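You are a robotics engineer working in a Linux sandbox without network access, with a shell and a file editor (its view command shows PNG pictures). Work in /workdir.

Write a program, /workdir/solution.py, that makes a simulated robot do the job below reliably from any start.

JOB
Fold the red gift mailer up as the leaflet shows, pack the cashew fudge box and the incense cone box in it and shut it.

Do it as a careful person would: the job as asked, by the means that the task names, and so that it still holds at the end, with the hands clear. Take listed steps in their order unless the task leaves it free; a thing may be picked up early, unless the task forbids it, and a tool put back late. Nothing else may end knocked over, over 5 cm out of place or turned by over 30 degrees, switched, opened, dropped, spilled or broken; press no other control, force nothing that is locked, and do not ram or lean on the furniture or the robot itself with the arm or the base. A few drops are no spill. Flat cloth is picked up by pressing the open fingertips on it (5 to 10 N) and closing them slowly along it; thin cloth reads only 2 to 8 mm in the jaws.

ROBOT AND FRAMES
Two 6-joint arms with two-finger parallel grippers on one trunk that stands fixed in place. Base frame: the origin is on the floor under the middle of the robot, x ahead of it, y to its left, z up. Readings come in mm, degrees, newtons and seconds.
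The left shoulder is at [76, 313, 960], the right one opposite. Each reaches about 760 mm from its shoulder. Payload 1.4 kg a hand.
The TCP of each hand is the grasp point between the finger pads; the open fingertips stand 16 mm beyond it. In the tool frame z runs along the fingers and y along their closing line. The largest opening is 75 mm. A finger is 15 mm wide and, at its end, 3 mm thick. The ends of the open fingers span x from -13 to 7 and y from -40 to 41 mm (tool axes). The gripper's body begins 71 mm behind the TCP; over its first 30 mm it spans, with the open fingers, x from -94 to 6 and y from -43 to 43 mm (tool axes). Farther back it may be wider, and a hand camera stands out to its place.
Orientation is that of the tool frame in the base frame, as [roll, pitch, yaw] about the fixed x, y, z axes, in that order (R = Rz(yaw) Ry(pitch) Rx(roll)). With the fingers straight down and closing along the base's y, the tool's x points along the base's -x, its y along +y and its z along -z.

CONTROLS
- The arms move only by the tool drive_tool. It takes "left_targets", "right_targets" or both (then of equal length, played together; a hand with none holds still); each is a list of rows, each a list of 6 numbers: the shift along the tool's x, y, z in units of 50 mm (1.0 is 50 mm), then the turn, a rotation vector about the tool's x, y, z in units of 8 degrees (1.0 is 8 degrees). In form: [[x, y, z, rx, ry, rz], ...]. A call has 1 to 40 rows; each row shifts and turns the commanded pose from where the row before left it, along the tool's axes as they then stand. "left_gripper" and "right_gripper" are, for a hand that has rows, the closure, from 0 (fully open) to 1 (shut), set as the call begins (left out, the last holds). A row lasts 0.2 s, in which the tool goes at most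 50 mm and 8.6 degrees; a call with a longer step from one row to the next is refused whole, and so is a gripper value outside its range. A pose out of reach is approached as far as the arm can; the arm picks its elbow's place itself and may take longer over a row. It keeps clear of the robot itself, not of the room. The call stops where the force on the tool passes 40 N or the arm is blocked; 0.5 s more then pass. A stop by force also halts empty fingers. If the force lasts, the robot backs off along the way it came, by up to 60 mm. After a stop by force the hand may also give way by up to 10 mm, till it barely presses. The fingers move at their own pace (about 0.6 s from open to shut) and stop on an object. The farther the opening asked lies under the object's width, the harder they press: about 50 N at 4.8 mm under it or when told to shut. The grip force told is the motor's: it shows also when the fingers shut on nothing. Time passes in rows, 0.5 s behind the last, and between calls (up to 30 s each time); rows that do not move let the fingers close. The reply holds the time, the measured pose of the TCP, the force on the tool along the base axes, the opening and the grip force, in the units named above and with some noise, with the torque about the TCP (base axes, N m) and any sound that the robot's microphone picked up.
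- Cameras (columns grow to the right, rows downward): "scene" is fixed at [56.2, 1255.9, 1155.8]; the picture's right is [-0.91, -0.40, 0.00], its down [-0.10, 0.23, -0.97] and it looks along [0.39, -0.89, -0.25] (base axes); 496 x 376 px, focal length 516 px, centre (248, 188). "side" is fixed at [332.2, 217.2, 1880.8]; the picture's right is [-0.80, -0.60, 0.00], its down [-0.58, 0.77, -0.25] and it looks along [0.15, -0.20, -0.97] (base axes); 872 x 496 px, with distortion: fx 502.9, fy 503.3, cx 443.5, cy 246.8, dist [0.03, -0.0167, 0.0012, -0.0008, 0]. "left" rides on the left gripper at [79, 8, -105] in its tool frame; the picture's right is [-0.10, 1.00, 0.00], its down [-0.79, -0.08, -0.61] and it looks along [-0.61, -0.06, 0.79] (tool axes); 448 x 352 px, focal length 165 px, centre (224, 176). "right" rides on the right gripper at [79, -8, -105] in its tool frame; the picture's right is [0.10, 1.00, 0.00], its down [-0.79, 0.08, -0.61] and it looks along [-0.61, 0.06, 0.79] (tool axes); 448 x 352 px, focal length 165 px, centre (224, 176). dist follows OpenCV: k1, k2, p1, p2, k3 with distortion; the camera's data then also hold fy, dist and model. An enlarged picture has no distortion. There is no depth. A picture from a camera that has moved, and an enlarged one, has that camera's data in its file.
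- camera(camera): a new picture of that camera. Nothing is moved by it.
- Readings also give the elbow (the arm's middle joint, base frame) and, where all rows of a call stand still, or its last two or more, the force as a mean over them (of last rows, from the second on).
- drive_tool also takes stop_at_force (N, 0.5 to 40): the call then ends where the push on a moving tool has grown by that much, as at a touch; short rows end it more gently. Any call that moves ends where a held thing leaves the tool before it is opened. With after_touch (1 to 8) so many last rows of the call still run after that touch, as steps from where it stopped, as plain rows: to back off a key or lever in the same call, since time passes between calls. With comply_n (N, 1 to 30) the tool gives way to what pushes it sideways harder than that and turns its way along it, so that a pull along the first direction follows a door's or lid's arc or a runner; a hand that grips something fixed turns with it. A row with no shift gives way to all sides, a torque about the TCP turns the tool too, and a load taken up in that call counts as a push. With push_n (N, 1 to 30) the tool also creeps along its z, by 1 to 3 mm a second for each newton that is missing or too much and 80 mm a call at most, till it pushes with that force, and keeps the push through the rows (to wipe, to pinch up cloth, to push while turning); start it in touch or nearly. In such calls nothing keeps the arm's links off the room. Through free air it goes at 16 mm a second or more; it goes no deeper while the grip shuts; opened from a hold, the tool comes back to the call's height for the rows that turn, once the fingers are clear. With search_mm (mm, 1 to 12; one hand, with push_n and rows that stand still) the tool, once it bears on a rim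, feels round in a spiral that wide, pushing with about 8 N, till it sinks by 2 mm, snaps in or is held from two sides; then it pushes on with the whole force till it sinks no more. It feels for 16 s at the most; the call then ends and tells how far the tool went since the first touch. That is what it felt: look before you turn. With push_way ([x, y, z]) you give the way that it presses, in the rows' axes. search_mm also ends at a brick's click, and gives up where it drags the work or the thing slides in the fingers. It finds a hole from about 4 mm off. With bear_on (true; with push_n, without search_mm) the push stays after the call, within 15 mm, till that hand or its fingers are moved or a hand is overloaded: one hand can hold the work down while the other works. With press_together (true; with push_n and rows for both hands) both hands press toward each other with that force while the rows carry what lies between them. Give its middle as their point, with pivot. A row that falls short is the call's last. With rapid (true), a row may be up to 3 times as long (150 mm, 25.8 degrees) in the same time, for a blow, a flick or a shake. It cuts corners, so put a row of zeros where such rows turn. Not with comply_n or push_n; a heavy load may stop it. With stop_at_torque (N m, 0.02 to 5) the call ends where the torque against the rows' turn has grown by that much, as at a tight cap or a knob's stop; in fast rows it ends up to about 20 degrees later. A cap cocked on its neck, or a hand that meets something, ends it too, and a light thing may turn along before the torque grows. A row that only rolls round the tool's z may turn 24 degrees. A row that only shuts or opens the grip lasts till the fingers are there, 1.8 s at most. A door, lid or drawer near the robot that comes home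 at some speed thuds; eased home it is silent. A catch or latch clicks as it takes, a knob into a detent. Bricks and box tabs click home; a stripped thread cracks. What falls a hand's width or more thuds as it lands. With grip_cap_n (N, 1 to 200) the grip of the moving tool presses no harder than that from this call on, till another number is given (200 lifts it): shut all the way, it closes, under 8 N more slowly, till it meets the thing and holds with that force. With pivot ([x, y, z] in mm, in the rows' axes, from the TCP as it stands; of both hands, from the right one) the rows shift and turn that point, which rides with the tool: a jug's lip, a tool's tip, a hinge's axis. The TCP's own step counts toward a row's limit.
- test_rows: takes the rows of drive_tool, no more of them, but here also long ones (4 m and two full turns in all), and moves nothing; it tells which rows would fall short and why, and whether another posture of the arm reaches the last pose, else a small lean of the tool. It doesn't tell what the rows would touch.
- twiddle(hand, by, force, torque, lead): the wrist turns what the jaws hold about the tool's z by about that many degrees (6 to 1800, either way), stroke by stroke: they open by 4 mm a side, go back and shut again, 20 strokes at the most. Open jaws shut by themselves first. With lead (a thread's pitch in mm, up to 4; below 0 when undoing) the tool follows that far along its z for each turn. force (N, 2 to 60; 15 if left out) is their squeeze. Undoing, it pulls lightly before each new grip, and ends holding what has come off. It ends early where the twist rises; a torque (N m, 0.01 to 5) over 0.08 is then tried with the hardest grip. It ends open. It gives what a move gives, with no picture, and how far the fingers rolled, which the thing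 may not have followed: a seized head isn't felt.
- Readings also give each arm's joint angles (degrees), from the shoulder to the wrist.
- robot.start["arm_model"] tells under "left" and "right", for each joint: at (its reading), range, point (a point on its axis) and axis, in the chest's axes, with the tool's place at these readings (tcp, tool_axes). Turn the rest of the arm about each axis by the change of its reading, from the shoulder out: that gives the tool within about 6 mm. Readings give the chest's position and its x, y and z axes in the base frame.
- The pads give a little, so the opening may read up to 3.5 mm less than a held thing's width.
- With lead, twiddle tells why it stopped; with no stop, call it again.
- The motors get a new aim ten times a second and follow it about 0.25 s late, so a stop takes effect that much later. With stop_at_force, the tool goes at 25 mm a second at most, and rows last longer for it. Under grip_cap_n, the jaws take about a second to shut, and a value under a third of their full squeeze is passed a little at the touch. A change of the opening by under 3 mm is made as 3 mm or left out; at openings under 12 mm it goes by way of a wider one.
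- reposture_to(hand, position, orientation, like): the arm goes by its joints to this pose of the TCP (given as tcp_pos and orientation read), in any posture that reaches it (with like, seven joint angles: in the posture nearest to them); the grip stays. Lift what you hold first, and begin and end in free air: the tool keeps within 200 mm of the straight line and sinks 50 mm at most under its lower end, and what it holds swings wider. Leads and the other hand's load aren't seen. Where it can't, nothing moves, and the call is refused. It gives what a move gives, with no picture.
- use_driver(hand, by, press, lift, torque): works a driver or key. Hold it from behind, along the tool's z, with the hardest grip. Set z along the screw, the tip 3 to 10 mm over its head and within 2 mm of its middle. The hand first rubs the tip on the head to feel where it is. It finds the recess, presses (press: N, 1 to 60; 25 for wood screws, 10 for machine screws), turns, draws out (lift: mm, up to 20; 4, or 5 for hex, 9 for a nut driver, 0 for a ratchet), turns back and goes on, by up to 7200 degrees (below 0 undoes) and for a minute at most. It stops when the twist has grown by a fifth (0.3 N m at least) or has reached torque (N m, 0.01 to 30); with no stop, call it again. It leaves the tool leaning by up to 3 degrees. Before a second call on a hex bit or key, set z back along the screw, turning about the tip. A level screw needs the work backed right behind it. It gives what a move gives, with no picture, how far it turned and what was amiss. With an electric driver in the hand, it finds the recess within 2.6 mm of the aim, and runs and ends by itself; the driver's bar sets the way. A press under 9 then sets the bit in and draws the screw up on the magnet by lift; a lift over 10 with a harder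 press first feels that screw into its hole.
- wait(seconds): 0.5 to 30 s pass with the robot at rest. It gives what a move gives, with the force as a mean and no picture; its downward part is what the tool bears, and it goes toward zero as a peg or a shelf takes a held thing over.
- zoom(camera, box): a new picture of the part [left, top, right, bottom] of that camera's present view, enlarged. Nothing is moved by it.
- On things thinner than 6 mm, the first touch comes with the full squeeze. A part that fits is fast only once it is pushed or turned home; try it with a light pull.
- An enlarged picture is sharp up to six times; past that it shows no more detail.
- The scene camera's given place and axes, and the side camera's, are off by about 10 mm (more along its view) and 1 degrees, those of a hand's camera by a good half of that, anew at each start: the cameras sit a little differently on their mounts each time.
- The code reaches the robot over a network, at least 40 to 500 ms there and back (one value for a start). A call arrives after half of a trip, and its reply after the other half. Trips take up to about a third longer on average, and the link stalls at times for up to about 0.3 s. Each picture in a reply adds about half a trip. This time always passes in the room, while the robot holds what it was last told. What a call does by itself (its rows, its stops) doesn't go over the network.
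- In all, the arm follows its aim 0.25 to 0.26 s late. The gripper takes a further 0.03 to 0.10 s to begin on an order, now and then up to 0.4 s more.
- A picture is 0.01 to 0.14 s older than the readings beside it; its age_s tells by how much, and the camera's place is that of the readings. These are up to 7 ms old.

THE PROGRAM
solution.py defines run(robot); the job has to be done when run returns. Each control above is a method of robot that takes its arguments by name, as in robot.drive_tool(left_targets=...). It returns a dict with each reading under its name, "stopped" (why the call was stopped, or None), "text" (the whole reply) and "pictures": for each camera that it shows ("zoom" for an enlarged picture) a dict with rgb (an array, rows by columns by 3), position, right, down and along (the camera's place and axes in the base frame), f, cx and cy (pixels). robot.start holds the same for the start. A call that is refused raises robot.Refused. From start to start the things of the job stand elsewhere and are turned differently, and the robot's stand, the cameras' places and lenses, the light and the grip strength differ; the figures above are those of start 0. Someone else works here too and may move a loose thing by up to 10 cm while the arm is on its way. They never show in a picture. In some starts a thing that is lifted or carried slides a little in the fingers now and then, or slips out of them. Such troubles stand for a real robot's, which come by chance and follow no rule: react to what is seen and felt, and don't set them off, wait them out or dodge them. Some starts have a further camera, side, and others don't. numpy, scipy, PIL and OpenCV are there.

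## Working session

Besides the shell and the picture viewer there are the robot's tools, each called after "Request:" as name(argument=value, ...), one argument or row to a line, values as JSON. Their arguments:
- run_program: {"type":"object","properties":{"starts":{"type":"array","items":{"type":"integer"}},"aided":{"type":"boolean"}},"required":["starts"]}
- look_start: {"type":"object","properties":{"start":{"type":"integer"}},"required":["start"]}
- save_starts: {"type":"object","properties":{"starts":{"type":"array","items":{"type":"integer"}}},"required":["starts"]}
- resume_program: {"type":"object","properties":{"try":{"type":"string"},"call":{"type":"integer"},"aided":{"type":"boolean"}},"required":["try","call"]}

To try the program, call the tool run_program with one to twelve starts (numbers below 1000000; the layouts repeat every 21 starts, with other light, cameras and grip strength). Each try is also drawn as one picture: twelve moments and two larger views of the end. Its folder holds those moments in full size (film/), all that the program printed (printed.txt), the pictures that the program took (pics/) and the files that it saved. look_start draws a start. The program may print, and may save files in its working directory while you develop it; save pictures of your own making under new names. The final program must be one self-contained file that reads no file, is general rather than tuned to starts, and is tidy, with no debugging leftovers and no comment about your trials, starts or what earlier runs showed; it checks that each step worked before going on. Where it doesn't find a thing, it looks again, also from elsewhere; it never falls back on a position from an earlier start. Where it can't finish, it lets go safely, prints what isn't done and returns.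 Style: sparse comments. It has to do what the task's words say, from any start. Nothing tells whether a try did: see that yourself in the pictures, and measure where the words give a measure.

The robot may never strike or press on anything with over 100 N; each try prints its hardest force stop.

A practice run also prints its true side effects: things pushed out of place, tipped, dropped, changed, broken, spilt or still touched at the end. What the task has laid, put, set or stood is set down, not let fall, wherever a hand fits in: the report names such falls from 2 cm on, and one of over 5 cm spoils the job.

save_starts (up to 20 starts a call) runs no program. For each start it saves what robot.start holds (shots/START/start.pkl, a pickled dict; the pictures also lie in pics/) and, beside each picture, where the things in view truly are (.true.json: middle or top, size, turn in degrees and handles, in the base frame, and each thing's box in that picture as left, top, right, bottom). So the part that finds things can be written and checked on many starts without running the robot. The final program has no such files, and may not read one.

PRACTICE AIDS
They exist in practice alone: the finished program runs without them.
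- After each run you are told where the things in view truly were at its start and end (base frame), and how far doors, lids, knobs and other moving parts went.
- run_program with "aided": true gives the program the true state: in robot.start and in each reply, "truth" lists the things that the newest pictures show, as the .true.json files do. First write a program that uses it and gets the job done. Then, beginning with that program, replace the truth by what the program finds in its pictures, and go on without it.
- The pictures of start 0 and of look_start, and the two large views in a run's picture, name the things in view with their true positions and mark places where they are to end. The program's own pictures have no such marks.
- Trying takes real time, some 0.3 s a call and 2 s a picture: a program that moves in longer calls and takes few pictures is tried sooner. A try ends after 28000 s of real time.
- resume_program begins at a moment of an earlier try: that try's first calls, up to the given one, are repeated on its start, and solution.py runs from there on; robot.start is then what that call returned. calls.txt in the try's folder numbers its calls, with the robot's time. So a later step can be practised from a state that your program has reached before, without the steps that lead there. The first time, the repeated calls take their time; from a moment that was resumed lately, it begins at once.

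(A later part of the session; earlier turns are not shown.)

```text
truly, parts that move: red gift mailer front wall turns from 90 (shut) to 0 (open) degrees: 0 at the start, 0 to 155.3 on the way, 89.2 at the end; red gift mailer left front ear turns from 90 (shut) to 0 (open) degrees: -0 at the start, -49.6 to 168.5 on the way, 89.5 at the end; red gift mailer right front ear turns from 90 (shut) to 0 (open) degrees: -0 at the start, -49.6 to 166.6 on the way, 89.5 at the end; red gift mailer left outer wall turns from 90 (shut) to 0 (open) degrees: 0 at the start, 0 to 90.4 on the way, 89.6 at the end; red gift mailer left wall top turns from 90 (shut) to 0 (open) degrees: 0 at the start, 0 to 99.5 on the way, 82.1 at the end; red gift mailer right outer wall turns from 90 (shut) to 0 (open) degrees: 0 at the start, 0 to 90.4 on the way, 89.6 at the end; red gift mailer left inner wall turns from 90 (shut) to 0 (open) degrees: 0 at the start, 0 to 107.2 on the way, 97.2 at the end; red gift mailer back wall turns from 90 (shut) to 0 (open) degrees: -0 at the start, -0 to 162.8 on the way, 91.2 at the end
lock the right wall: FORCED roll

start 321: the program ran to its end; ended at 1230 s after 731 calls; force stops 0; side effects: none; picture: runs/086_start321/film.png
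truly, at the start (base frame, mm): red gift mailer middle [387.0, 230.0, 741.0], turned -92.0 degrees; cashew fudge box middle [463.0, -158.0, 753.0], turned 135.0 degrees; red gift mailer inside top [391.0, 230.0, 743.0], turned -92.0 degrees; incense cone box middle [400.0, -227.0, 752.0], turned 140.0 degrees; red gift mailer front wall middle [295.0, 233.0, 741.0], turned to 0.0 degrees (shut 90.0, open 0.0); red gift mailer right outer wall middle [383.0, 95.0, 741.0], turned to 0.0 degrees (shut 90.0, open 0.0); red gift mailer right front ear middle [292.0, 106.0, 741.0], turned to -0.0 degrees (shut 90.0, open 0.0); red gift mailer back wall middle [480.0, 227.0, 741.0], turned to -0.0 degrees (shut 90.0, open 0.0); red gift mailer right wall top middle [382.0, 60.0, 741.0], turned to 0.0 degrees (shut 90.0, open 0.0); red gift mailer right back ear middle [475.0, 100.0, 741.0], turned to 0.0 degrees (shut 90.0, open 0.0); red gift mailer right inner wall middle [381.0, 26.0, 741.0], turned to 0.0 degrees (shut 90.0, open 0.0); red gift mailer left front ear middle [300.0, 360.0, 741.0], turned to -0.0 degrees (shut 90.0, open 0.0); red gift mailer left outer wall middle [391.0, 365.0, 741.0], turned to 0.0 degrees (shut 90.0, open 0.0); red gift mailer left back ear middle [483.0, 355.0, 741.0], turned to 0.0 degrees (shut 90.0, open 0.0); red gift mailer left wall top middle [393.0, 400.0, 741.0], turned to 0.0 degrees (shut 90.0, open 0.0); red gift mailer lid middle [572.0, 225.0, 741.0], turned to -0.0 degrees (shut 90.0, open 0.0)
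truly, at the end (base frame, mm): red gift mailer middle [437.0, 194.0, 741.0], turned -10.0 degrees; cashew fudge box middle [441.0, 224.0, 752.0], turned -9.0 degrees; incense cone box middle [440.0, 162.0, 751.0], turned -6.0 degrees; red gift mailer left wall top middle [338.0, 211.0, 805.0], turned to 81.0 degrees (shut 90.0, open 0.0); red gift mailer left back ear middle [344.0, 244.0, 771.0], turned to 89.6 degrees (shut 90.0, open 0.0); red gift mailer left lid wing middle [346.0, 210.0, 779.0], turned to 89.1 degrees (shut 90.0, open 0.0); red gift mailer left outer wall middle [335.0, 212.0, 773.0], turned to 89.6 degrees (shut 90.0, open 0.0); red gift mailer left inner wall middle [342.0, 210.0, 775.0], turned to 98.3 degrees (shut 90.0, open 0.0); red gift mailer left front ear middle [332.0, 177.0, 772.0], turned to 89.5 degrees (shut 90.0, open 0.0); red gift mailer lid middle [437.0, 194.0, 802.0], turned to 91.0 degrees (shut 90.0, open 0.0); red gift mailer back wall middle [447.0, 254.0, 773.0], turned to 91.2 degrees (shut 90.0, open 0.0); red gift mailer tuck flap middle [427.0, 136.0, 772.0], turned to 88.6 degrees (shut 90.0, open 0.0); red gift mailer front wall middle [426.0, 133.0, 773.0], turned to 89.2 degrees (shut 90.0, open 0.0); gold gift tray middle [442.0, -186.0, 746.0], turned 138.0 degrees; red gift mailer right wall top middle [536.0, 177.0, 805.0], turned to 81.5 degrees (shut 90.0, open 0.0); red gift mailer right lid wing middle [526.0, 179.0, 779.0], turned to 93.7 degrees (shut 90.0, open 0.0)
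truly, parts that move: red gift mailer front wall turns from 90 (shut) to 0 (open) degrees: 0 at the start, 0 to 154.9 on the way, 89.2 at the end; red gift mailer right outer wall turns from 90 (shut) to 0 (open) degrees: 0 at the start, 0 to 90.4 on the way, 89.6 at the end; red gift mailer right front ear turns from 90 (shut) to 0 (open) degrees: -0 at the start, -48.2 to 164.9 on the way, 89.5 at the end; red gift mailer back wall turns from 90 (shut) to 0 (open) degrees: -0 at the start, -0 to 158.7 on the way, 91.2 at the end; red gift mailer right wall top turns from 90 (shut) to 0 (open) degrees: 0 at the start, 0 to 98.1 on the way, 81.5 at the end; red gift mailer right back ear turns from 90 (shut) to 0 (open) degrees: 0 at the start, -65.8 to 165.6 on the way, 89.6 at the end; red gift mailer right inner wall turns from 90 (shut) to 0 (open) degrees: 0 at the start, 0 to 110.5 on the way, 97.8 at the end; red gift mailer left front ear turns from 90 (shut) to 0 (open) degrees: -0 at the start, -48.2 to 165.8 on the way, 89.5 at the end
lock the right wall: FORCED roll
pack the cashew fudge box: the box is not in the jaws

start 324: the program ran to its end; ended at 1284 s after 647 calls; force stops 0; side effects: none; picture: runs/086_start324/film.png
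truly, at the start (base frame, mm): red gift mailer middle [415.0, 355.0, 741.0], turned -148.0 degrees; cashew fudge box middle [334.0, -117.0, 753.0], turned -99.0 degrees; red gift mailer inside top [417.0, 351.0, 743.0], turned -148.0 degrees; incense cone box middle [427.0, -128.0, 752.0], turned -94.0 degrees; gold gift tray middle [379.0, -122.0, 746.0], turned -97.0 degrees; red gift mailer right front ear middle [258.0, 366.0, 741.0], turned to -0.0 degrees (shut 90.0, open 0.0); red gift mailer right outer wall middle [300.0, 284.0, 741.0], turned to 0.0 degrees (shut 90.0, open 0.0); red gift mailer right wall top middle [270.0, 266.0, 741.0], turned to 0.0 degrees (shut 90.0, open 0.0); red gift mailer right inner wall middle [241.0, 248.0, 741.0], turned to 0.0 degrees (shut 90.0, open 0.0); red gift mailer front wall middle [366.0, 434.0, 741.0], turned to 0.0 degrees (shut 90.0, open 0.0); red gift mailer right back ear middle [355.0, 210.0, 741.0], turned to 0.0 degrees (shut 90.0, open 0.0); red gift mailer right lid wing middle [414.0, 136.0, 741.0], turned to 0.0 degrees (shut 90.0, open 0.0); red gift mailer back wall middle [464.0, 275.0, 741.0], turned to -0.0 degrees (shut 90.0, open 0.0); red gift mailer left front ear middle [475.0, 500.0, 741.0], turned to -0.0 degrees (shut 90.0, open 0.0); red gift mailer lid middle [512.0, 198.0, 741.0], turned to 0.0 degrees (shut 90.0, open 0.0); red gift mailer left outer wall middle [530.0, 426.0, 741.0], turned to 0.0 degrees (shut 90.0, open 0.0)
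truly, at the end (base frame, mm): red gift mailer middle [440.0, 192.0, 741.0], turned -10.0 degrees; cashew fudge box middle [452.0, 216.0, 752.0], turned -9.0 degrees; red gift mailer inside top [441.0, 196.0, 743.0], turned -10.0 degrees; incense cone box middle [442.0, 169.0, 751.0], turned -8.0 degrees; red gift mailer left wall top middle [342.0, 209.0, 805.0], turned to 81.5 degrees (shut 90.0, open 0.0); red gift mailer left back ear middle [347.0, 242.0, 771.0], turned to 89.6 degrees (shut 90.0, open 0.0); red gift mailer left lid wing middle [351.0, 207.0, 779.0], turned to 94.3 degrees (shut 90.0, open 0.0); red gift mailer left outer wall middle [338.0, 210.0, 773.0], turned to 89.6 degrees (shut 90.0, open 0.0); red gift mailer left inner wall middle [345.0, 208.0, 775.0], turned to 97.8 degrees (shut 90.0, open 0.0); red gift mailer left front ear middle [336.0, 175.0, 772.0], turned to 89.5 degrees (shut 90.0, open 0.0); red gift mailer lid middle [440.0, 193.0, 802.0], turned to 91.0 degrees (shut 90.0, open 0.0); red gift mailer back wall middle [450.0, 252.0, 773.0], turned to 91.2 degrees (shut 90.0, open 0.0); red gift mailer tuck flap middle [431.0, 134.0, 772.0], turned to 88.6 degrees (shut 90.0, open 0.0); red gift mailer front wall middle [430.0, 131.0, 773.0], turned to 89.2 degrees (shut 90.0, open 0.0); gold gift tray middle [379.0, -122.0, 746.0], turned -97.0 degrees; red gift mailer right wall top middle [539.0, 176.0, 805.0], turned to 80.6 degrees (shut 90.0, open 0.0)
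truly, parts that move: red gift mailer right front ear turns from 90 (shut) to 0 (open) degrees: -0 at the start, -33 to 161.1 on the way, 89.6 at the end; red gift mailer right outer wall turns from 90 (shut) to 0 (open) degrees: 0 at the start, 0 to 90.4 on the way, 89.6 at the end; red gift mailer right wall top turns from 90 (shut) to 0 (open) degrees: 0 at the start, -0.1 to 98.5 on the way, 80.6 at the end; red gift mailer right inner wall turns from 90 (shut) to 0 (open) degrees: 0 at the start, 0 to 105.4 on the way, 98.7 at the end; red gift mailer front wall turns from 90 (shut) to 0 (open) degrees: 0 at the start, 0 to 150.4 on the way, 89.2 at the end; red gift mailer right back ear turns from 90 (shut) to 0 (open) degrees: 0 at the start, -65.7 to 162.2 on the way, 89.6 at the end; red gift mailer right lid wing turns from 90 (shut) to 0 (open) degrees: 0 at the start, 0 to 172 on the way, 94.1 at the end; red gift mailer back wall turns from 90 (shut) to 0 (open) degrees: -0 at the start, -0 to 158.1 on the way, 91.2 at the end
lock the left wall: FORCED roll

start 325: the program ran to its end; ended at 1113 s after 622 calls; force stops 0; side effects: none; picture: runs/086_start325/film.png
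truly, at the start (base frame, mm): red gift mailer middle [501.0, 197.0, 741.0], turned -133.0 degrees; cashew fudge box middle [454.0, -196.0, 753.0], turned 78.0 degrees; red gift mailer inside top [504.0, 194.0, 743.0], turned -133.0 degrees; incense cone box middle [362.0, -180.0, 752.0], turned 83.0 degrees; gold gift tray middle [410.0, -188.0, 746.0], turned 80.0 degrees; red gift mailer front wall middle [434.0, 260.0, 741.0], turned to 0.0 degrees (shut 90.0, open 0.0); red gift mailer left front ear middle [522.0, 352.0, 741.0], turned to -0.0 degrees (shut 90.0, open 0.0); red gift mailer right front ear middle [347.0, 167.0, 741.0], turned to -0.0 degrees (shut 90.0, open 0.0)
truly, at the end (base frame, mm): red gift mailer middle [411.0, 203.0, 741.0], turned -89.0 degrees; cashew fudge box middle [454.0, -196.0, 753.0], turned 78.0 degrees; red gift mailer inside top [415.0, 203.0, 743.0], turned -89.0 degrees; incense cone box middle [362.0, -180.0, 752.0], turned 83.0 degrees; red gift mailer tuck flap middle [492.0, 204.0, 951.0], turned to -0.6 degrees (shut 90.0, open 0.0); red gift mailer left lid wing middle [480.0, 319.0, 865.0], turned to 0.0 degrees (shut 90.0, open 0.0); red gift mailer left front ear middle [375.0, 303.0, 772.0], turned to 88.2 degrees (shut 90.0, open 0.0); red gift mailer front wall middle [349.0, 202.0, 773.0], turned to 88.8 degrees (shut 90.0, open 0.0); red gift mailer lid middle [481.0, 204.0, 864.0], turned to -5.8 degrees (shut 90.0, open 0.0); red gift mailer left back ear middle [445.0, 306.0, 772.0], turned to 83.8 degrees (shut 90.0, open 0.0); red gift mailer left outer wall middle [410.0, 338.0, 742.0], turned to 0.5 degrees (shut 90.0, open 0.0); red gift mailer left wall top middle [409.0, 373.0, 742.0],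 turned to 1.1 degrees (shut 90.0, open 0.0); gold gift tray middle [410.0, -188.0, 746.0], turned 80.0 degrees; red gift mailer right inner wall middle [412.0, 90.0, 806.0], turned to 74.2 degrees (shut 90.0, open 0.0); red gift mailer right lid wing middle [479.0, 88.0, 865.0], turned to 8.9 degrees (shut 90.0, open 0.0); red gift mailer left inner wall middle [409.0, 407.0, 744.0], turned to 0.9 degrees (shut 90.0, open 0.0)
truly, parts that move: red gift mailer front wall turns from 90 (shut) to 0 (open) degrees: 0 at the start, 0 to 150.3 on the way, 88.8 at the end; red gift mailer left front ear turns from 90 (shut) to 0 (open) degrees: -0 at the start, -33.2 to 165.9 on the way, 88.2 at the end; red gift mailer right front ear turns from 90 (shut) to 0 (open) degrees: -0 at the start, -33.2 to 162.3 on the way, 86 at the end; red gift mailer right outer wall turns from 90 (shut) to 0 (open) degrees: 0 at the start, 0 to 90.4 on the way, 51.4 at the end; red gift mailer right wall top turns from 90 (shut) to 0 (open) degrees: 0 at the start, -0.1 to 71.9 on the way, 39.4 at the end; red gift mailer right inner wall turns from 90 (shut) to 0 (open) degrees: 0 at the start, 0 to 121 on the way, 74.2 at the end; red gift mailer right back ear turns from 90 (shut) to 0 (open) degrees: 0 at the start, -63.1 to 142.1 on the way, 86.1 at the end; red gift mailer right lid wing turns from 90 (shut) to 0 (open) degrees: 0 at the start, 0 to 14.1 on the way, 8.9 at the end

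start 328: the program ran to its end; ended at 835 s after 266 calls; force stops 0; side effects: none; picture: runs/086_start328/film.png
truly, at the start (base frame, mm): red gift mailer middle [362.0, 336.0, 741.0], turned -56.0 degrees; cashew fudge box middle [458.0, -155.0, 753.0], turned 61.0 degrees; red gift mailer inside top [366.0, 338.0, 743.0], turned -56.0 degrees; incense cone box middle [376.0, -112.0, 752.0], turned 66.0 degrees; red gift mailer front wall middle [285.0, 285.0, 741.0], turned to 0.0 degrees (shut 90.0, open 0.0); red gift mailer back wall middle [440.0, 388.0, 741.0], turned to -0.0 degrees (shut 90.0, open 0.0); red gift mailer right outer wall middle [438.0, 224.0, 741.0], turned to 0.0 degrees (shut 90.0, open 0.0); red gift mailer right front ear middle [357.0, 179.0, 741.0], turned to -0.0 degrees (shut 90.0, open 0.0); red gift mailer left outer wall middle [287.0, 448.0, 741.0], turned to 0.0 degrees (shut 90.0, open 0.0); red gift mailer left front ear middle [215.0, 391.0, 741.0], turned to -0.0 degrees (shut 90.0, open 0.0); red gift mailer right wall top middle [457.0, 195.0, 741.0], turned to 0.0 degrees (shut 90.0, open 0.0); red gift mailer right back ear middle [510.0, 281.0, 741.0], turned to 0.0 degrees (shut 90.0, open 0.0); gold gift tray middle [418.0, -134.0, 746.0], turned 63.0 degrees; red gift mailer left back ear middle [368.0, 493.0, 741.0], turned to 0.0 degrees (shut 90.0, open 0.0); red gift mailer left wall top middle [268.0, 477.0, 741.0], turned to 0.0 degrees (shut 90.0, open 0.0); red gift mailer right inner wall middle [476.0, 167.0, 741.0], turned to 0.0 degrees (shut 90.0, open 0.0)
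truly, at the end (base frame, mm): red gift mailer middle [362.0, 336.0, 741.0], turned -56.0 degrees; cashew fudge box middle [458.0, -155.0, 753.0], turned 61.0 degrees; red gift mailer inside top [366.0, 338.0, 743.0], turned -56.0 degrees; incense cone box middle [376.0, -112.0, 752.0], turned 66.0 degrees; red gift mailer front wall middle [285.0, 285.0, 741.0], turned to 0.0 degrees (shut 90.0, open 0.0); red gift mailer left front ear middle [215.0, 391.0, 741.0], turned to -0.0 degrees (shut 90.0, open 0.0); red gift mailer left outer wall middle [287.0, 448.0, 741.0], turned to 0.0 degrees (shut 90.0, open 0.0); red gift mailer right front ear middle [357.0, 179.0, 741.0], turned to -0.0 degrees (shut 90.0, open 0.0); red gift mailer left wall top middle [268.0, 477.0, 741.0], turned to 0.0 degrees (shut 90.0, open 0.0); red gift mailer right outer wall middle [438.0, 224.0, 741.0], turned to 0.0 degrees (shut 90.0, open 0.0); red gift mailer back wall middle [440.0, 388.0, 741.0], turned to -0.0 degrees (shut 90.0, open 0.0); red gift mailer left inner wall middle [249.0, 506.0, 741.0], turned to 0.0 degrees (shut 90.0, open 0.0); red gift mailer left back ear middle [368.0, 493.0, 741.0], turned to 0.0 degrees (shut 90.0, open 0.0); red gift mailer right wall top middle [457.0, 195.0, 741.0], turned to 0.0 degrees (shut 90.0, open 0.0); gold gift tray middle [418.0, -134.0, 746.0], turned 63.0 degrees; red gift mailer right back ear middle [510.0, 281.0, 741.0], turned to 0.0 degrees (shut 90.0, open 0.0)
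truly, parts that move: red gift mailer front wall turns from 90 (shut) to 0 (open) degrees: 0 at the start, 0 to 0 on the way, 0 at the end; red gift mailer back wall turns from 90 (shut) to 0 (open) degrees: -0 at the start, -0 to -0 on the way, -0 at the end; red gift mailer right outer wall turns from 90 (shut) to 0 (open) degrees: 0 at the start, 0 to 0 on the way, 0 at the end; red gift mailer right front ear turns from 90 (shut) to 0 (open) degrees: -0 at the start, -0 to -0 on the way, -0 at the end; red gift mailer left outer wall turns from 90 (shut) to 0 (open) degrees: 0 at the start, 0 to 0 on the way, 0 at the end; red gift mailer left front ear turns from 90 (shut) to 0 (open) degrees: -0 at the start, -0 to -0 on the way, -0 at the end; red gift mailer right wall top turns from 90 (shut) to 0 (open) degrees: 0 at the start, 0 to 0 on the way, 0 at the end; red gift mailer right back ear turns from 90 (shut) to 0 (open) degrees: 0 at the start, 0 to 0 on the way, 0 at the end
find the blank: the right camera hardly sees the blank
find the blank: the right camera hardly sees the blank
find the blank: the right camera hardly sees the blank
find the blank: the right camera hardly sees the blank

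start 330: the program ran to its end; ended at 147 s after 65 calls; force stops 0; side effects: none; picture: runs/086_start330/film.png
truly, at the start (base frame, mm): red gift mailer middle [409.0, 59.0, 741.0], turned -99.0 degrees; cashew fudge box middle [378.0, -343.0, 753.0], turned -124.0 degrees; red gift mailer inside top [413.0, 58.0, 743.0], turned -99.0 degrees; incense cone box middle [456.0, -393.0, 752.0], turned -119.0 degrees; red gift mailer left inner wall middle [439.0, 261.0, 741.0], turned to 0.0 degrees (shut 90.0, open 0.0); red gift mailer left wall top middle [434.0, 227.0, 741.0], turned to 0.0 degrees (shut 90.0, open 0.0); red gift mailer left front ear middle [337.0, 199.0, 741.0], turned to -0.0 degrees (shut 90.0, open 0.0); red gift mailer left outer wall middle [429.0, 192.0, 741.0], turned to 0.0 degrees (shut 90.0, open 0.0); gold gift tray middle [416.0, -367.0, 746.0], turned -122.0 degrees; red gift mailer left back ear middle [519.0, 171.0, 741.0], turned to 0.0 degrees (shut 90.0, open 0.0); red gift mailer front wall middle [317.0, 73.0, 741.0], turned to 0.0 degrees (shut 90.0, open 0.0); red gift mailer left lid wing middle [609.0, 145.0, 741.0], turned to 0.0 degrees (shut 90.0, open 0.0)
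truly, at the end (base frame, mm): red gift mailer middle [409.0, 59.0, 741.0], turned -99.0 degrees; cashew fudge box middle [378.0, -343.0, 753.0], turned -124.0 degrees; red gift mailer inside top [413.0, 58.0, 743.0], turned -99.0 degrees; incense cone box middle [456.0, -393.0, 752.0], turned -119.0 degrees; red gift mailer left front ear middle [337.0, 199.0, 741.0], turned to -0.0 degrees (shut 90.0, open 0.0); gold gift tray middle [416.0, -367.0, 746.0], turned -122.0 degrees; red gift mailer left inner wall middle [439.0, 261.0, 741.0], turned to 0.0 degrees (shut 90.0, open 0.0); red gift mailer left wall top middle [434.0, 227.0, 741.0], turned to 0.0 degrees (shut 90.0, open 0.0); red gift mailer right inner wall middle [378.0, -143.0, 741.0], turned to 0.0 degrees (shut 90.0, open 0.0); red gift mailer left outer wall middle [429.0, 192.0, 741.0], turned to 0.0 degrees (shut 90.0, open 0.0); red gift mailer right wall top middle [383.0, -109.0, 741.0], turned to 0.0 degrees (shut 90.0, open 0.0); red gift mailer front wall middle [317.0, 73.0, 741.0], turned to 0.0 degrees (shut 90.0, open 0.0); red gift mailer right front ear middle [299.0, -53.0, 741.0], turned to -0.0 degrees (shut 90.0, open 0.0); red gift mailer right outer wall middle [388.0, -74.0, 741.0], turned to 0.0 degrees (shut 90.0, open 0.0); red gift mailer left back ear middle [519.0, 171.0, 741.0], turned to 0.0 degrees (shut 90.0, open 0.0); red gift mailer right back ear middle [480.0, -81.0, 741.0], turned to 0.0 degrees (shut 90.0, open 0.0)
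truly, parts that move: red gift mailer left inner wall turns from 90 (shut) to 0 (open) degrees: 0 at the start, 0 to 0 on the way, 0 at the end; red gift mailer left wall top turns from 90 (shut) to 0 (open) degrees: 0 at the start, 0 to 0 on the way, 0 at the end; red gift mailer left front ear turns from 90 (shut) to 0 (open) degrees: -0 at the start, -0 to -0 on the way, -0 at the end; red gift mailer left outer wall turns from 90 (shut) to 0 (open) degrees: 0 at the start, 0 to 0 on the way, 0 at the end; red gift mailer left back ear turns from 90 (shut) to 0 (open) degrees: 0 at the start, 0 to 0 on the way, 0 at the end; red gift mailer front wall turns from 90 (shut) to 0 (open) degrees: 0 at the start, 0 to 0 on the way, 0 at the end; red gift mailer left lid wing turns from 90 (shut) to 0 (open) degrees: 0 at the start, 0 to 0 on the way, 0 at the end; red gift mailer right inner wall turns from 90 (shut) to 0 (open) degrees: 0 at the start, 0 to 0 on the way, 0 at the end
lay the blank ready: no free way for the blank
lay the blank ready: no free way for the blank
lay the blank ready: no free way for the blank
lay the blank ready: no free way for the blank

start 331: the program ran to its end; ended at 1198 s after 630 calls; force stops 0; side effects: none; picture: runs/086_start331/film.png
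truly, at the start (base frame, mm): red gift mailer middle [459.0, 224.0, 741.0], turned -81.0 degrees; cashew fudge box middle [342.0, -142.0, 753.0], turned -123.0 degrees; red gift mailer inside top [463.0, 225.0, 743.0], turned -81.0 degrees; incense cone box middle [421.0, -190.0, 752.0], turned -118.0 degrees; red gift mailer front wall middle [368.0, 210.0, 741.0], turned to 0.0 degrees (shut 90.0, open 0.0); red gift mailer right front ear middle [388.0, 84.0, 741.0], turned to -0.0 degrees (shut 90.0, open 0.0); red gift mailer left front ear middle [349.0, 336.0, 741.0], turned to -0.0 degrees (shut 90.0, open 0.0); gold gift tray middle [380.0, -165.0, 746.0], turned -121.0 degrees; red gift mailer right outer wall middle [480.0, 91.0, 741.0], turned to 0.0 degrees (shut 90.0, open 0.0); red gift mailer right wall top middle [486.0, 56.0, 741.0], turned to 0.0 degrees (shut 90.0, open 0.0); red gift mailer left outer wall middle [439.0, 358.0, 741.0], turned to 0.0 degrees (shut 90.0, open 0.0); red gift mailer back wall middle [552.0, 239.0, 741.0], turned to -0.0 degrees (shut 90.0, open 0.0); red gift mailer right inner wall middle [491.0, 23.0, 741.0], turned to 0.0 degrees (shut 90.0, open 0.0); red gift mailer left wall top middle [433.0, 392.0, 741.0], turned to 0.0 degrees (shut 90.0, open 0.0); red gift mailer right back ear middle [570.0, 113.0, 741.0], turned to 0.0 degrees (shut 90.0, open 0.0); red gift mailer left inner wall middle [428.0, 426.0, 741.0], turned to 0.0 degrees (shut 90.0, open 0.0)
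truly, at the end (base frame, mm): red gift mailer middle [440.0, 206.0, 741.0], turned -10.0 degrees; cashew fudge box middle [453.0, 235.0, 752.0], turned -9.0 degrees; incense cone box middle [444.0, 177.0, 751.0], turned -8.0 degrees; red gift mailer left wall top middle [342.0, 223.0, 805.0], turned to 80.2 degrees (shut 90.0, open 0.0); red gift mailer left back ear middle [347.0, 256.0, 771.0], turned to 89.6 degrees (shut 90.0, open 0.0); red gift mailer left lid wing middle [351.0, 222.0, 779.0], turned to 92.7 degrees (shut 90.0, open 0.0); red gift mailer left outer wall middle [338.0, 224.0, 773.0], turned to 89.6 degrees (shut 90.0, open 0.0); red gift mailer left inner wall middle [345.0, 223.0, 775.0], turned to 99.1 degrees (shut 90.0, open 0.0); red gift mailer left front ear middle [336.0, 189.0, 772.0], turned to 89.5 degrees (shut 90.0, open 0.0); red gift mailer lid middle [440.0, 206.0, 802.0], turned to 91.0 degrees (shut 90.0, open 0.0); red gift mailer back wall middle [451.0, 266.0, 773.0], turned to 91.2 degrees (shut 90.0, open 0.0); red gift mailer tuck flap middle [430.0, 148.0, 772.0], turned to 88.6 degrees (shut 90.0, open 0.0); red gift mailer front wall middle [429.0, 145.0, 773.0], turned to 89.2 degrees (shut 90.0, open 0.0); gold gift tray middle [384.0, -166.0, 746.0], turned -121.0 degrees; red gift mailer right wall top middle [539.0, 188.0, 805.0], turned to 80.5 degrees (shut 90.0, open 0.0); red gift mailer right lid wing middle [528.0, 191.0, 779.0], turned to 97.6 degrees (shut 90.0, open 0.0)
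truly, parts that move: red gift mailer front wall turns from 90 (shut) to 0 (open) degrees: 0 at the start, 0 to 150.4 on the way, 89.2 at the end; red gift mailer right front ear turns from 90 (shut) to 0 (open) degrees: -0 at the start, -32.2 to 164.6 on the way, 89.6 at the end; red gift mailer left front ear turns from 90 (shut) to 0 (open) degrees: -0 at the start, -32.2 to 169.3 on the way, 89.5 at the end; red gift mailer right outer wall turns from 90 (shut) to 0 (open) degrees: 0 at the start, 0 to 90.4 on the way, 89.6 at the end; red gift mailer right wall top turns from 90 (shut) to 0 (open) degrees: 0 at the start, 0 to 99.1 on the way, 80.5 at the end; red gift mailer left outer wall turns from 90 (shut) to 0 (open) degrees: 0 at the start, 0 to 90.4 on the way, 89.6 at the end; red gift mailer back wall turns from 90 (shut) to 0 (open) degrees: -0 at the start, -0 to 158.6 on the way, 91.2 at the end; red gift mailer right inner wall turns from 90 (shut) to 0 (open) degrees: 0 at the start, 0 to 110.6 on the way, 98.8 at the end
lock the right wall: FORCED roll

start 320: the program ran to its end; ended at 1051 s after 630 calls; force stops 0; side effects: none; picture: runs/086_start320/film.png
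truly, at the start (base frame, mm): red gift mailer middle [469.0, 141.0, 741.0], turned -56.0 degrees; cashew fudge box middle [452.0, -223.0, 753.0], turned -21.0 degrees; red gift mailer inside top [473.0, 143.0, 743.0], turned -56.0 degrees; incense cone box middle [483.0, -135.0, 752.0], turned -16.0 degrees; red gift mailer left outer wall middle [393.0, 253.0, 741.0], turned to 0.0 degrees (shut 90.0, open 0.0); red gift mailer left front ear middle [322.0, 195.0, 741.0], turned to -0.0 degrees (shut 90.0, open 0.0); red gift mailer left wall top middle [374.0, 281.0, 741.0], turned to 0.0 degrees (shut 90.0, open 0.0); red gift mailer left inner wall middle [354.0, 310.0, 741.0], turned to 0.0 degrees (shut 90.0, open 0.0); red gift mailer front wall middle [393.0, 89.0, 741.0], turned to 0.0 degrees (shut 90.0, open 0.0); red gift mailer left back ear middle [473.0, 298.0, 741.0], turned to 0.0 degrees (shut 90.0, open 0.0); red gift mailer back wall middle [546.0, 193.0, 741.0], turned to -0.0 degrees (shut 90.0, open 0.0); red gift mailer left lid wing middle [557.0, 341.0, 741.0], turned to 0.0 degrees (shut 90.0, open 0.0); red gift mailer right front ear middle [465.0, -16.0, 741.0], turned to -0.0 degrees (shut 90.0, open 0.0); red gift mailer lid middle [622.0, 245.0, 741.0], turned to 0.0 degrees (shut 90.0, open 0.0); red gift mailer right outer wall middle [545.0, 29.0, 741.0], turned to 0.0 degrees (shut 90.0, open 0.0); red gift mailer right back ear middle [617.0, 87.0, 741.0], turned to 0.0 degrees (shut 90.0, open 0.0)
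truly, at the end (base frame, mm): red gift mailer middle [446.0, 201.0, 741.0], turned -10.0 degrees; cashew fudge box middle [469.0, 230.0, 752.0], turned 169.0 degrees; red gift mailer inside top [447.0, 205.0, 743.0], turned -10.0 degrees; incense cone box middle [454.0, 172.0, 751.0], turned 170.0 degrees; red gift mailer left wall top middle [348.0, 219.0, 805.0], turned to 81.6 degrees (shut 90.0, open 0.0); red gift mailer left back ear middle [354.0, 252.0, 771.0], turned to 89.6 degrees (shut 90.0, open 0.0); red gift mailer left lid wing middle [357.0, 217.0, 779.0], turned to 93.5 degrees (shut 90.0, open 0.0); red gift mailer left outer wall middle [344.0, 219.0, 773.0], turned to 89.6 degrees (shut 90.0, open 0.0); red gift mailer left inner wall middle [351.0, 218.0, 774.0], turned to 97.7 degrees (shut 90.0, open 0.0); red gift mailer left front ear middle [342.0, 185.0, 772.0], turned to 89.5 degrees (shut 90.0, open 0.0); red gift mailer lid middle [446.0, 201.0, 802.0], turned to 91.0 degrees (shut 90.0, open 0.0); red gift mailer back wall middle [457.0, 260.0, 773.0], turned to 91.2 degrees (shut 90.0, open 0.0); red gift mailer tuck flap middle [436.0, 143.0, 772.0], turned to 88.6 degrees (shut 90.0, open 0.0); red gift mailer front wall middle [435.0, 140.0, 773.0], turned to 89.2 degrees (shut 90.0, open 0.0); gold gift tray middle [467.0, -181.0, 746.0], turned -19.0 degrees; red gift mailer right wall top middle [545.0, 182.0, 805.0], turned to 78.5 degrees (shut 90.0, open 0.0)
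truly, parts that move: red gift mailer left outer wall turns from 90 (shut) to 0 (open) degrees: 0 at the start, 0 to 90.4 on the way, 89.6 at the end; red gift mailer left front ear turns from 90 (shut) to 0 (open) degrees: -0 at the start, -38.2 to 166.9 on the way, 89.5 at the end; red gift mailer left wall top turns from 90 (shut) to 0 (open) degrees: 0 at the start, 0 to 99.1 on the way, 81.6 at the end; red gift mailer left inner wall turns from 90 (shut) to 0 (open) degrees: 0 at the start, 0 to 108.6 on the way, 97.7 at the end; red gift mailer front wall turns from 90 (shut) to 0 (open) degrees: 0 at the start, 0 to 151.2 on the way, 89.2 at the end; red gift mailer left back ear turns from 90 (shut) to 0 (open) degrees: 0 at the start, -56.3 to 156.6 on the way, 89.6 at the end; red gift mailer back wall turns from 90 (shut) to 0 (open) degrees: -0 at the start, -0 to 154.3 on the way, 91.2 at the end; red gift mailer left lid wing turns from 90 (shut) to 0 (open) degrees: 0 at the start, 0 to 172 on the way, 93.5 at the end

start 333: the program ran to its end; ended at 1253 s after 687 calls; force stops 0; side effects: none; picture: runs/086_start333/film.png
truly, at the start (base frame, mm): red gift mailer middle [437.0, 127.0, 741.0], turned -124.0 degrees; cashew fudge box middle [348.0, -270.0, 753.0], turned -88.0 degrees; red gift mailer inside top [441.0, 124.0, 743.0], turned -124.0 degrees; incense cone box middle [440.0, -263.0, 752.0], turned -83.0 degrees; red gift mailer right front ear middle [290.0, 71.0, 741.0], turned to -0.0 degrees (shut 90.0, open 0.0); red gift mailer front wall middle [360.0, 178.0, 741.0], turned to 0.0 degrees (shut 90.0, open 0.0); red gift mailer right outer wall middle [363.0, 14.0, 741.0], turned to 0.0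 degrees (shut 90.0, open 0.0); red gift mailer right wall top middle [343.0, -15.0, 741.0], turned to 0.0 degrees (shut 90.0, open 0.0); red gift mailer right inner wall middle [324.0, -43.0, 741.0], turned to 0.0 degrees (shut 90.0, open 0.0); red gift mailer right back ear middle [443.0, -30.0, 741.0], turned to 0.0 degrees (shut 90.0, open 0.0); red gift mailer left front ear middle [431.0, 283.0, 741.0], turned to -0.0 degrees (shut 90.0, open 0.0); red gift mailer back wall middle [515.0, 75.0, 741.0], turned to -0.0 degrees (shut 90.0, open 0.0); red gift mailer left outer wall middle [512.0, 239.0, 741.0], turned to 0.0 degrees (shut 90.0, open 0.0); gold gift tray middle [392.0, -267.0, 746.0], turned -86.0 degrees; red gift mailer left wall top middle [531.0, 268.0, 741.0], turned to 0.0 degrees (shut 90.0, open 0.0); red gift mailer left back ear middle [584.0, 182.0, 741.0], turned to 0.0 degrees (shut 90.0, open 0.0)
truly, at the end (base frame, mm): red gift mailer middle [439.0, 189.0, 741.0], turned -11.0 degrees; cashew fudge box middle [454.0, 216.0, 752.0], turned 171.0 degrees; red gift mailer inside top [440.0, 193.0, 743.0], turned -11.0 degrees; incense cone box middle [440.0, 159.0, 751.0], turned 171.0 degrees; red gift mailer left wall top middle [340.0, 208.0, 805.0], turned to 81.4 degrees (shut 90.0, open 0.0); red gift mailer left back ear middle [347.0, 241.0, 771.0], turned to 89.6 degrees (shut 90.0, open 0.0); red gift mailer left lid wing middle [350.0, 206.0, 779.0], turned to 94.9 degrees (shut 90.0, open 0.0); red gift mailer left outer wall middle [337.0, 208.0, 773.0], turned to 89.6 degrees (shut 90.0, open 0.0); red gift mailer left inner wall middle [344.0, 207.0, 775.0], turned to 97.8 degrees (shut 90.0, open 0.0); red gift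 mailer left front ear middle [334.0, 174.0, 772.0], turned to 89.5 degrees (shut 90.0, open 0.0); red gift mailer lid middle [439.0, 190.0, 802.0], turned to 91.0 degrees (shut 90.0, open 0.0); gold gift tray middle [392.0, -267.0, 746.0], turned -86.0 degrees; red gift mailer back wall middle [450.0, 249.0, 773.0], turned to 91.2 degrees (shut 90.0, open 0.0); red gift mailer tuck flap middle [428.0, 131.0, 772.0], turned to 88.6 degrees (shut 90.0, open 0.0); red gift mailer front wall middle [427.0, 128.0, 773.0], turned to 89.2 degrees (shut 90.0, open 0.0); red gift mailer right wall top middle [537.0, 171.0, 805.0], turned to 80.0 degrees (shut 90.0, open 0.0)
truly, parts that move: red gift mailer right front ear turns from 90 (shut) to 0 (open) degrees: -0 at the start, -33.4 to 161.3 on the way, 89.6 at the end; red gift mailer front wall turns from 90 (shut) to 0 (open) degrees: 0 at the start, 0 to 150.6 on the way, 89.2 at the end; red gift mailer right outer wall turns from 90 (shut) to 0 (open) degrees: 0 at the start, 0 to 90.4 on the way, 89.6 at the end; red gift mailer right wall top turns from 90 (shut) to 0 (open) degrees: 0 at the start, -0.1 to 98 on the way, 80 at the end; red gift mailer right inner wall turns from 90 (shut) to 0 (open) degrees: 0 at the start, 0 to 110.2 on the way, 99.3 at the end; red gift mailer right back ear turns from 90 (shut) to 0 (open) degrees: 0 at the start, -64.6 to 151.6 on the way, 89.6 at the end; red gift mailer left front ear turns from 90 (shut) to 0 (open) degrees: -0 at the start, -33.4 to 166.6 on the way, 89.5 at the end; red gift mailer back wall turns from 90 (shut) to 0 (open) degrees: -0 at the start, -0 to 156.1 on the way, 91.2 at the end
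find the blank: the blank has been moved

start 323: the program ran to its end; ended at 1005 s after 553 calls; force stops 0; side effects: none; picture: runs/086_start323/film.png
truly, at the start (base frame, mm): red gift mailer middle [449.0, 131.0, 741.0], turned -61.0 degrees; cashew fudge box middle [326.0, -264.0, 753.0], turned -93.0 degrees; red gift mailer inside top [452.0, 133.0, 743.0], turned -61.0 degrees; incense cone box middle [419.0, -266.0, 752.0], turned -88.0 degrees; red gift mailer left inner wall middle [348.0, 309.0, 741.0], turned to 0.0 degrees (shut 90.0, open 0.0); red gift mailer left wall top middle [365.0, 279.0, 741.0], turned to 0.0 degrees (shut 90.0, open 0.0); red gift mailer left outer wall middle [382.0, 248.0, 741.0], turned to 0.0 degrees (shut 90.0, open 0.0); red gift mailer left back ear middle [466.0, 287.0, 741.0], turned to 0.0 degrees (shut 90.0, open 0.0); red gift mailer left front ear middle [306.0, 197.0, 741.0], turned to -0.0 degrees (shut 90.0, open 0.0); gold gift tray middle [371.0, -265.0, 746.0], turned -91.0 degrees; red gift mailer left lid wing middle [553.0, 323.0, 741.0], turned to 0.0 degrees (shut 90.0, open 0.0); red gift mailer back wall middle [530.0, 177.0, 741.0], turned to -0.0 degrees (shut 90.0, open 0.0); red gift mailer front wall middle [368.0, 85.0, 741.0], turned to 0.0 degrees (shut 90.0, open 0.0)
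truly, at the end (base frame, mm): red gift mailer middle [433.0, 189.0, 741.0], turned -12.0 degrees; cashew fudge box middle [452.0, 218.0, 752.0], turned -11.0 degrees; red gift mailer inside top [434.0, 193.0, 743.0], turned -12.0 degrees; incense cone box middle [439.0, 161.0, 751.0], turned 169.0 degrees; red gift mailer left wall top middle [335.0, 210.0, 805.0], turned to 81.1 degrees (shut 90.0, open 0.0); red gift mailer left back ear middle [342.0, 243.0, 771.0], turned to 89.6 degrees (shut 90.0, open 0.0); red gift mailer left lid wing middle [345.0, 208.0, 779.0], turned to 93.3 degrees (shut 90.0, open 0.0); red gift mailer left outer wall middle [332.0, 211.0, 773.0], turned to 89.6 degrees (shut 90.0, open 0.0); red gift mailer left inner wall middle [339.0, 209.0, 775.0], turned to 98.1 degrees (shut 90.0, open 0.0); red gift mailer left front ear middle [328.0, 176.0, 772.0], turned to 89.5 degrees (shut 90.0, open 0.0); red gift mailer lid middle [433.0, 189.0, 802.0], turned to 91.0 degrees (shut 90.0, open 0.0); gold gift tray middle [377.0, -265.0, 746.0], turned -91.0 degrees; red gift mailer back wall middle [446.0, 249.0, 773.0], turned to 91.2 degrees (shut 90.0, open 0.0); red gift mailer tuck flap middle [421.0, 131.0, 772.0], turned to 88.6 degrees (shut 90.0, open 0.0); red gift mailer front wall middle [420.0, 129.0, 773.0], turned to 89.2 degrees (shut 90.0, open 0.0); red gift mailer right wall top middle [531.0, 168.0, 805.0], turned to 81.7 degrees (shut 90.0, open 0.0)
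truly, parts that move: red gift mailer left inner wall turns from 90 (shut) to 0 (open) degrees: 0 at the start, 0 to 107.4 on the way, 98.1 at the end; red gift mailer left wall top turns from 90 (shut) to 0 (open) degrees: 0 at the start, 0 to 99.7 on the way, 81.1 at the end; red gift mailer left outer wall turns from 90 (shut) to 0 (open) degrees: 0 at the start, 0 to 90.4 on the way, 89.6 at the end; red gift mailer left back ear turns from 90 (shut) to 0 (open) degrees: 0 at the start, -62.7 to 156.5 on the way, 89.6 at the end; red gift mailer left front ear turns from 90 (shut) to 0 (open) degrees: -0 at the start, -36.3 to 166.5 on the way, 89.5 at the end; red gift mailer left lid wing turns from 90 (shut) to 0 (open) degrees: 0 at the start, 0 to 172 on the way, 93.3 at the end; red gift mailer back wall turns from 90 (shut) to 0 (open) degrees: -0 at the start, -0 to 155.7 on the way, 91.2 at the end; red gift mailer front wall turns from 90 (shut) to 0 (open) degrees: 0 at the start, 0 to 151.5 on the way, 89.2 at the end
```

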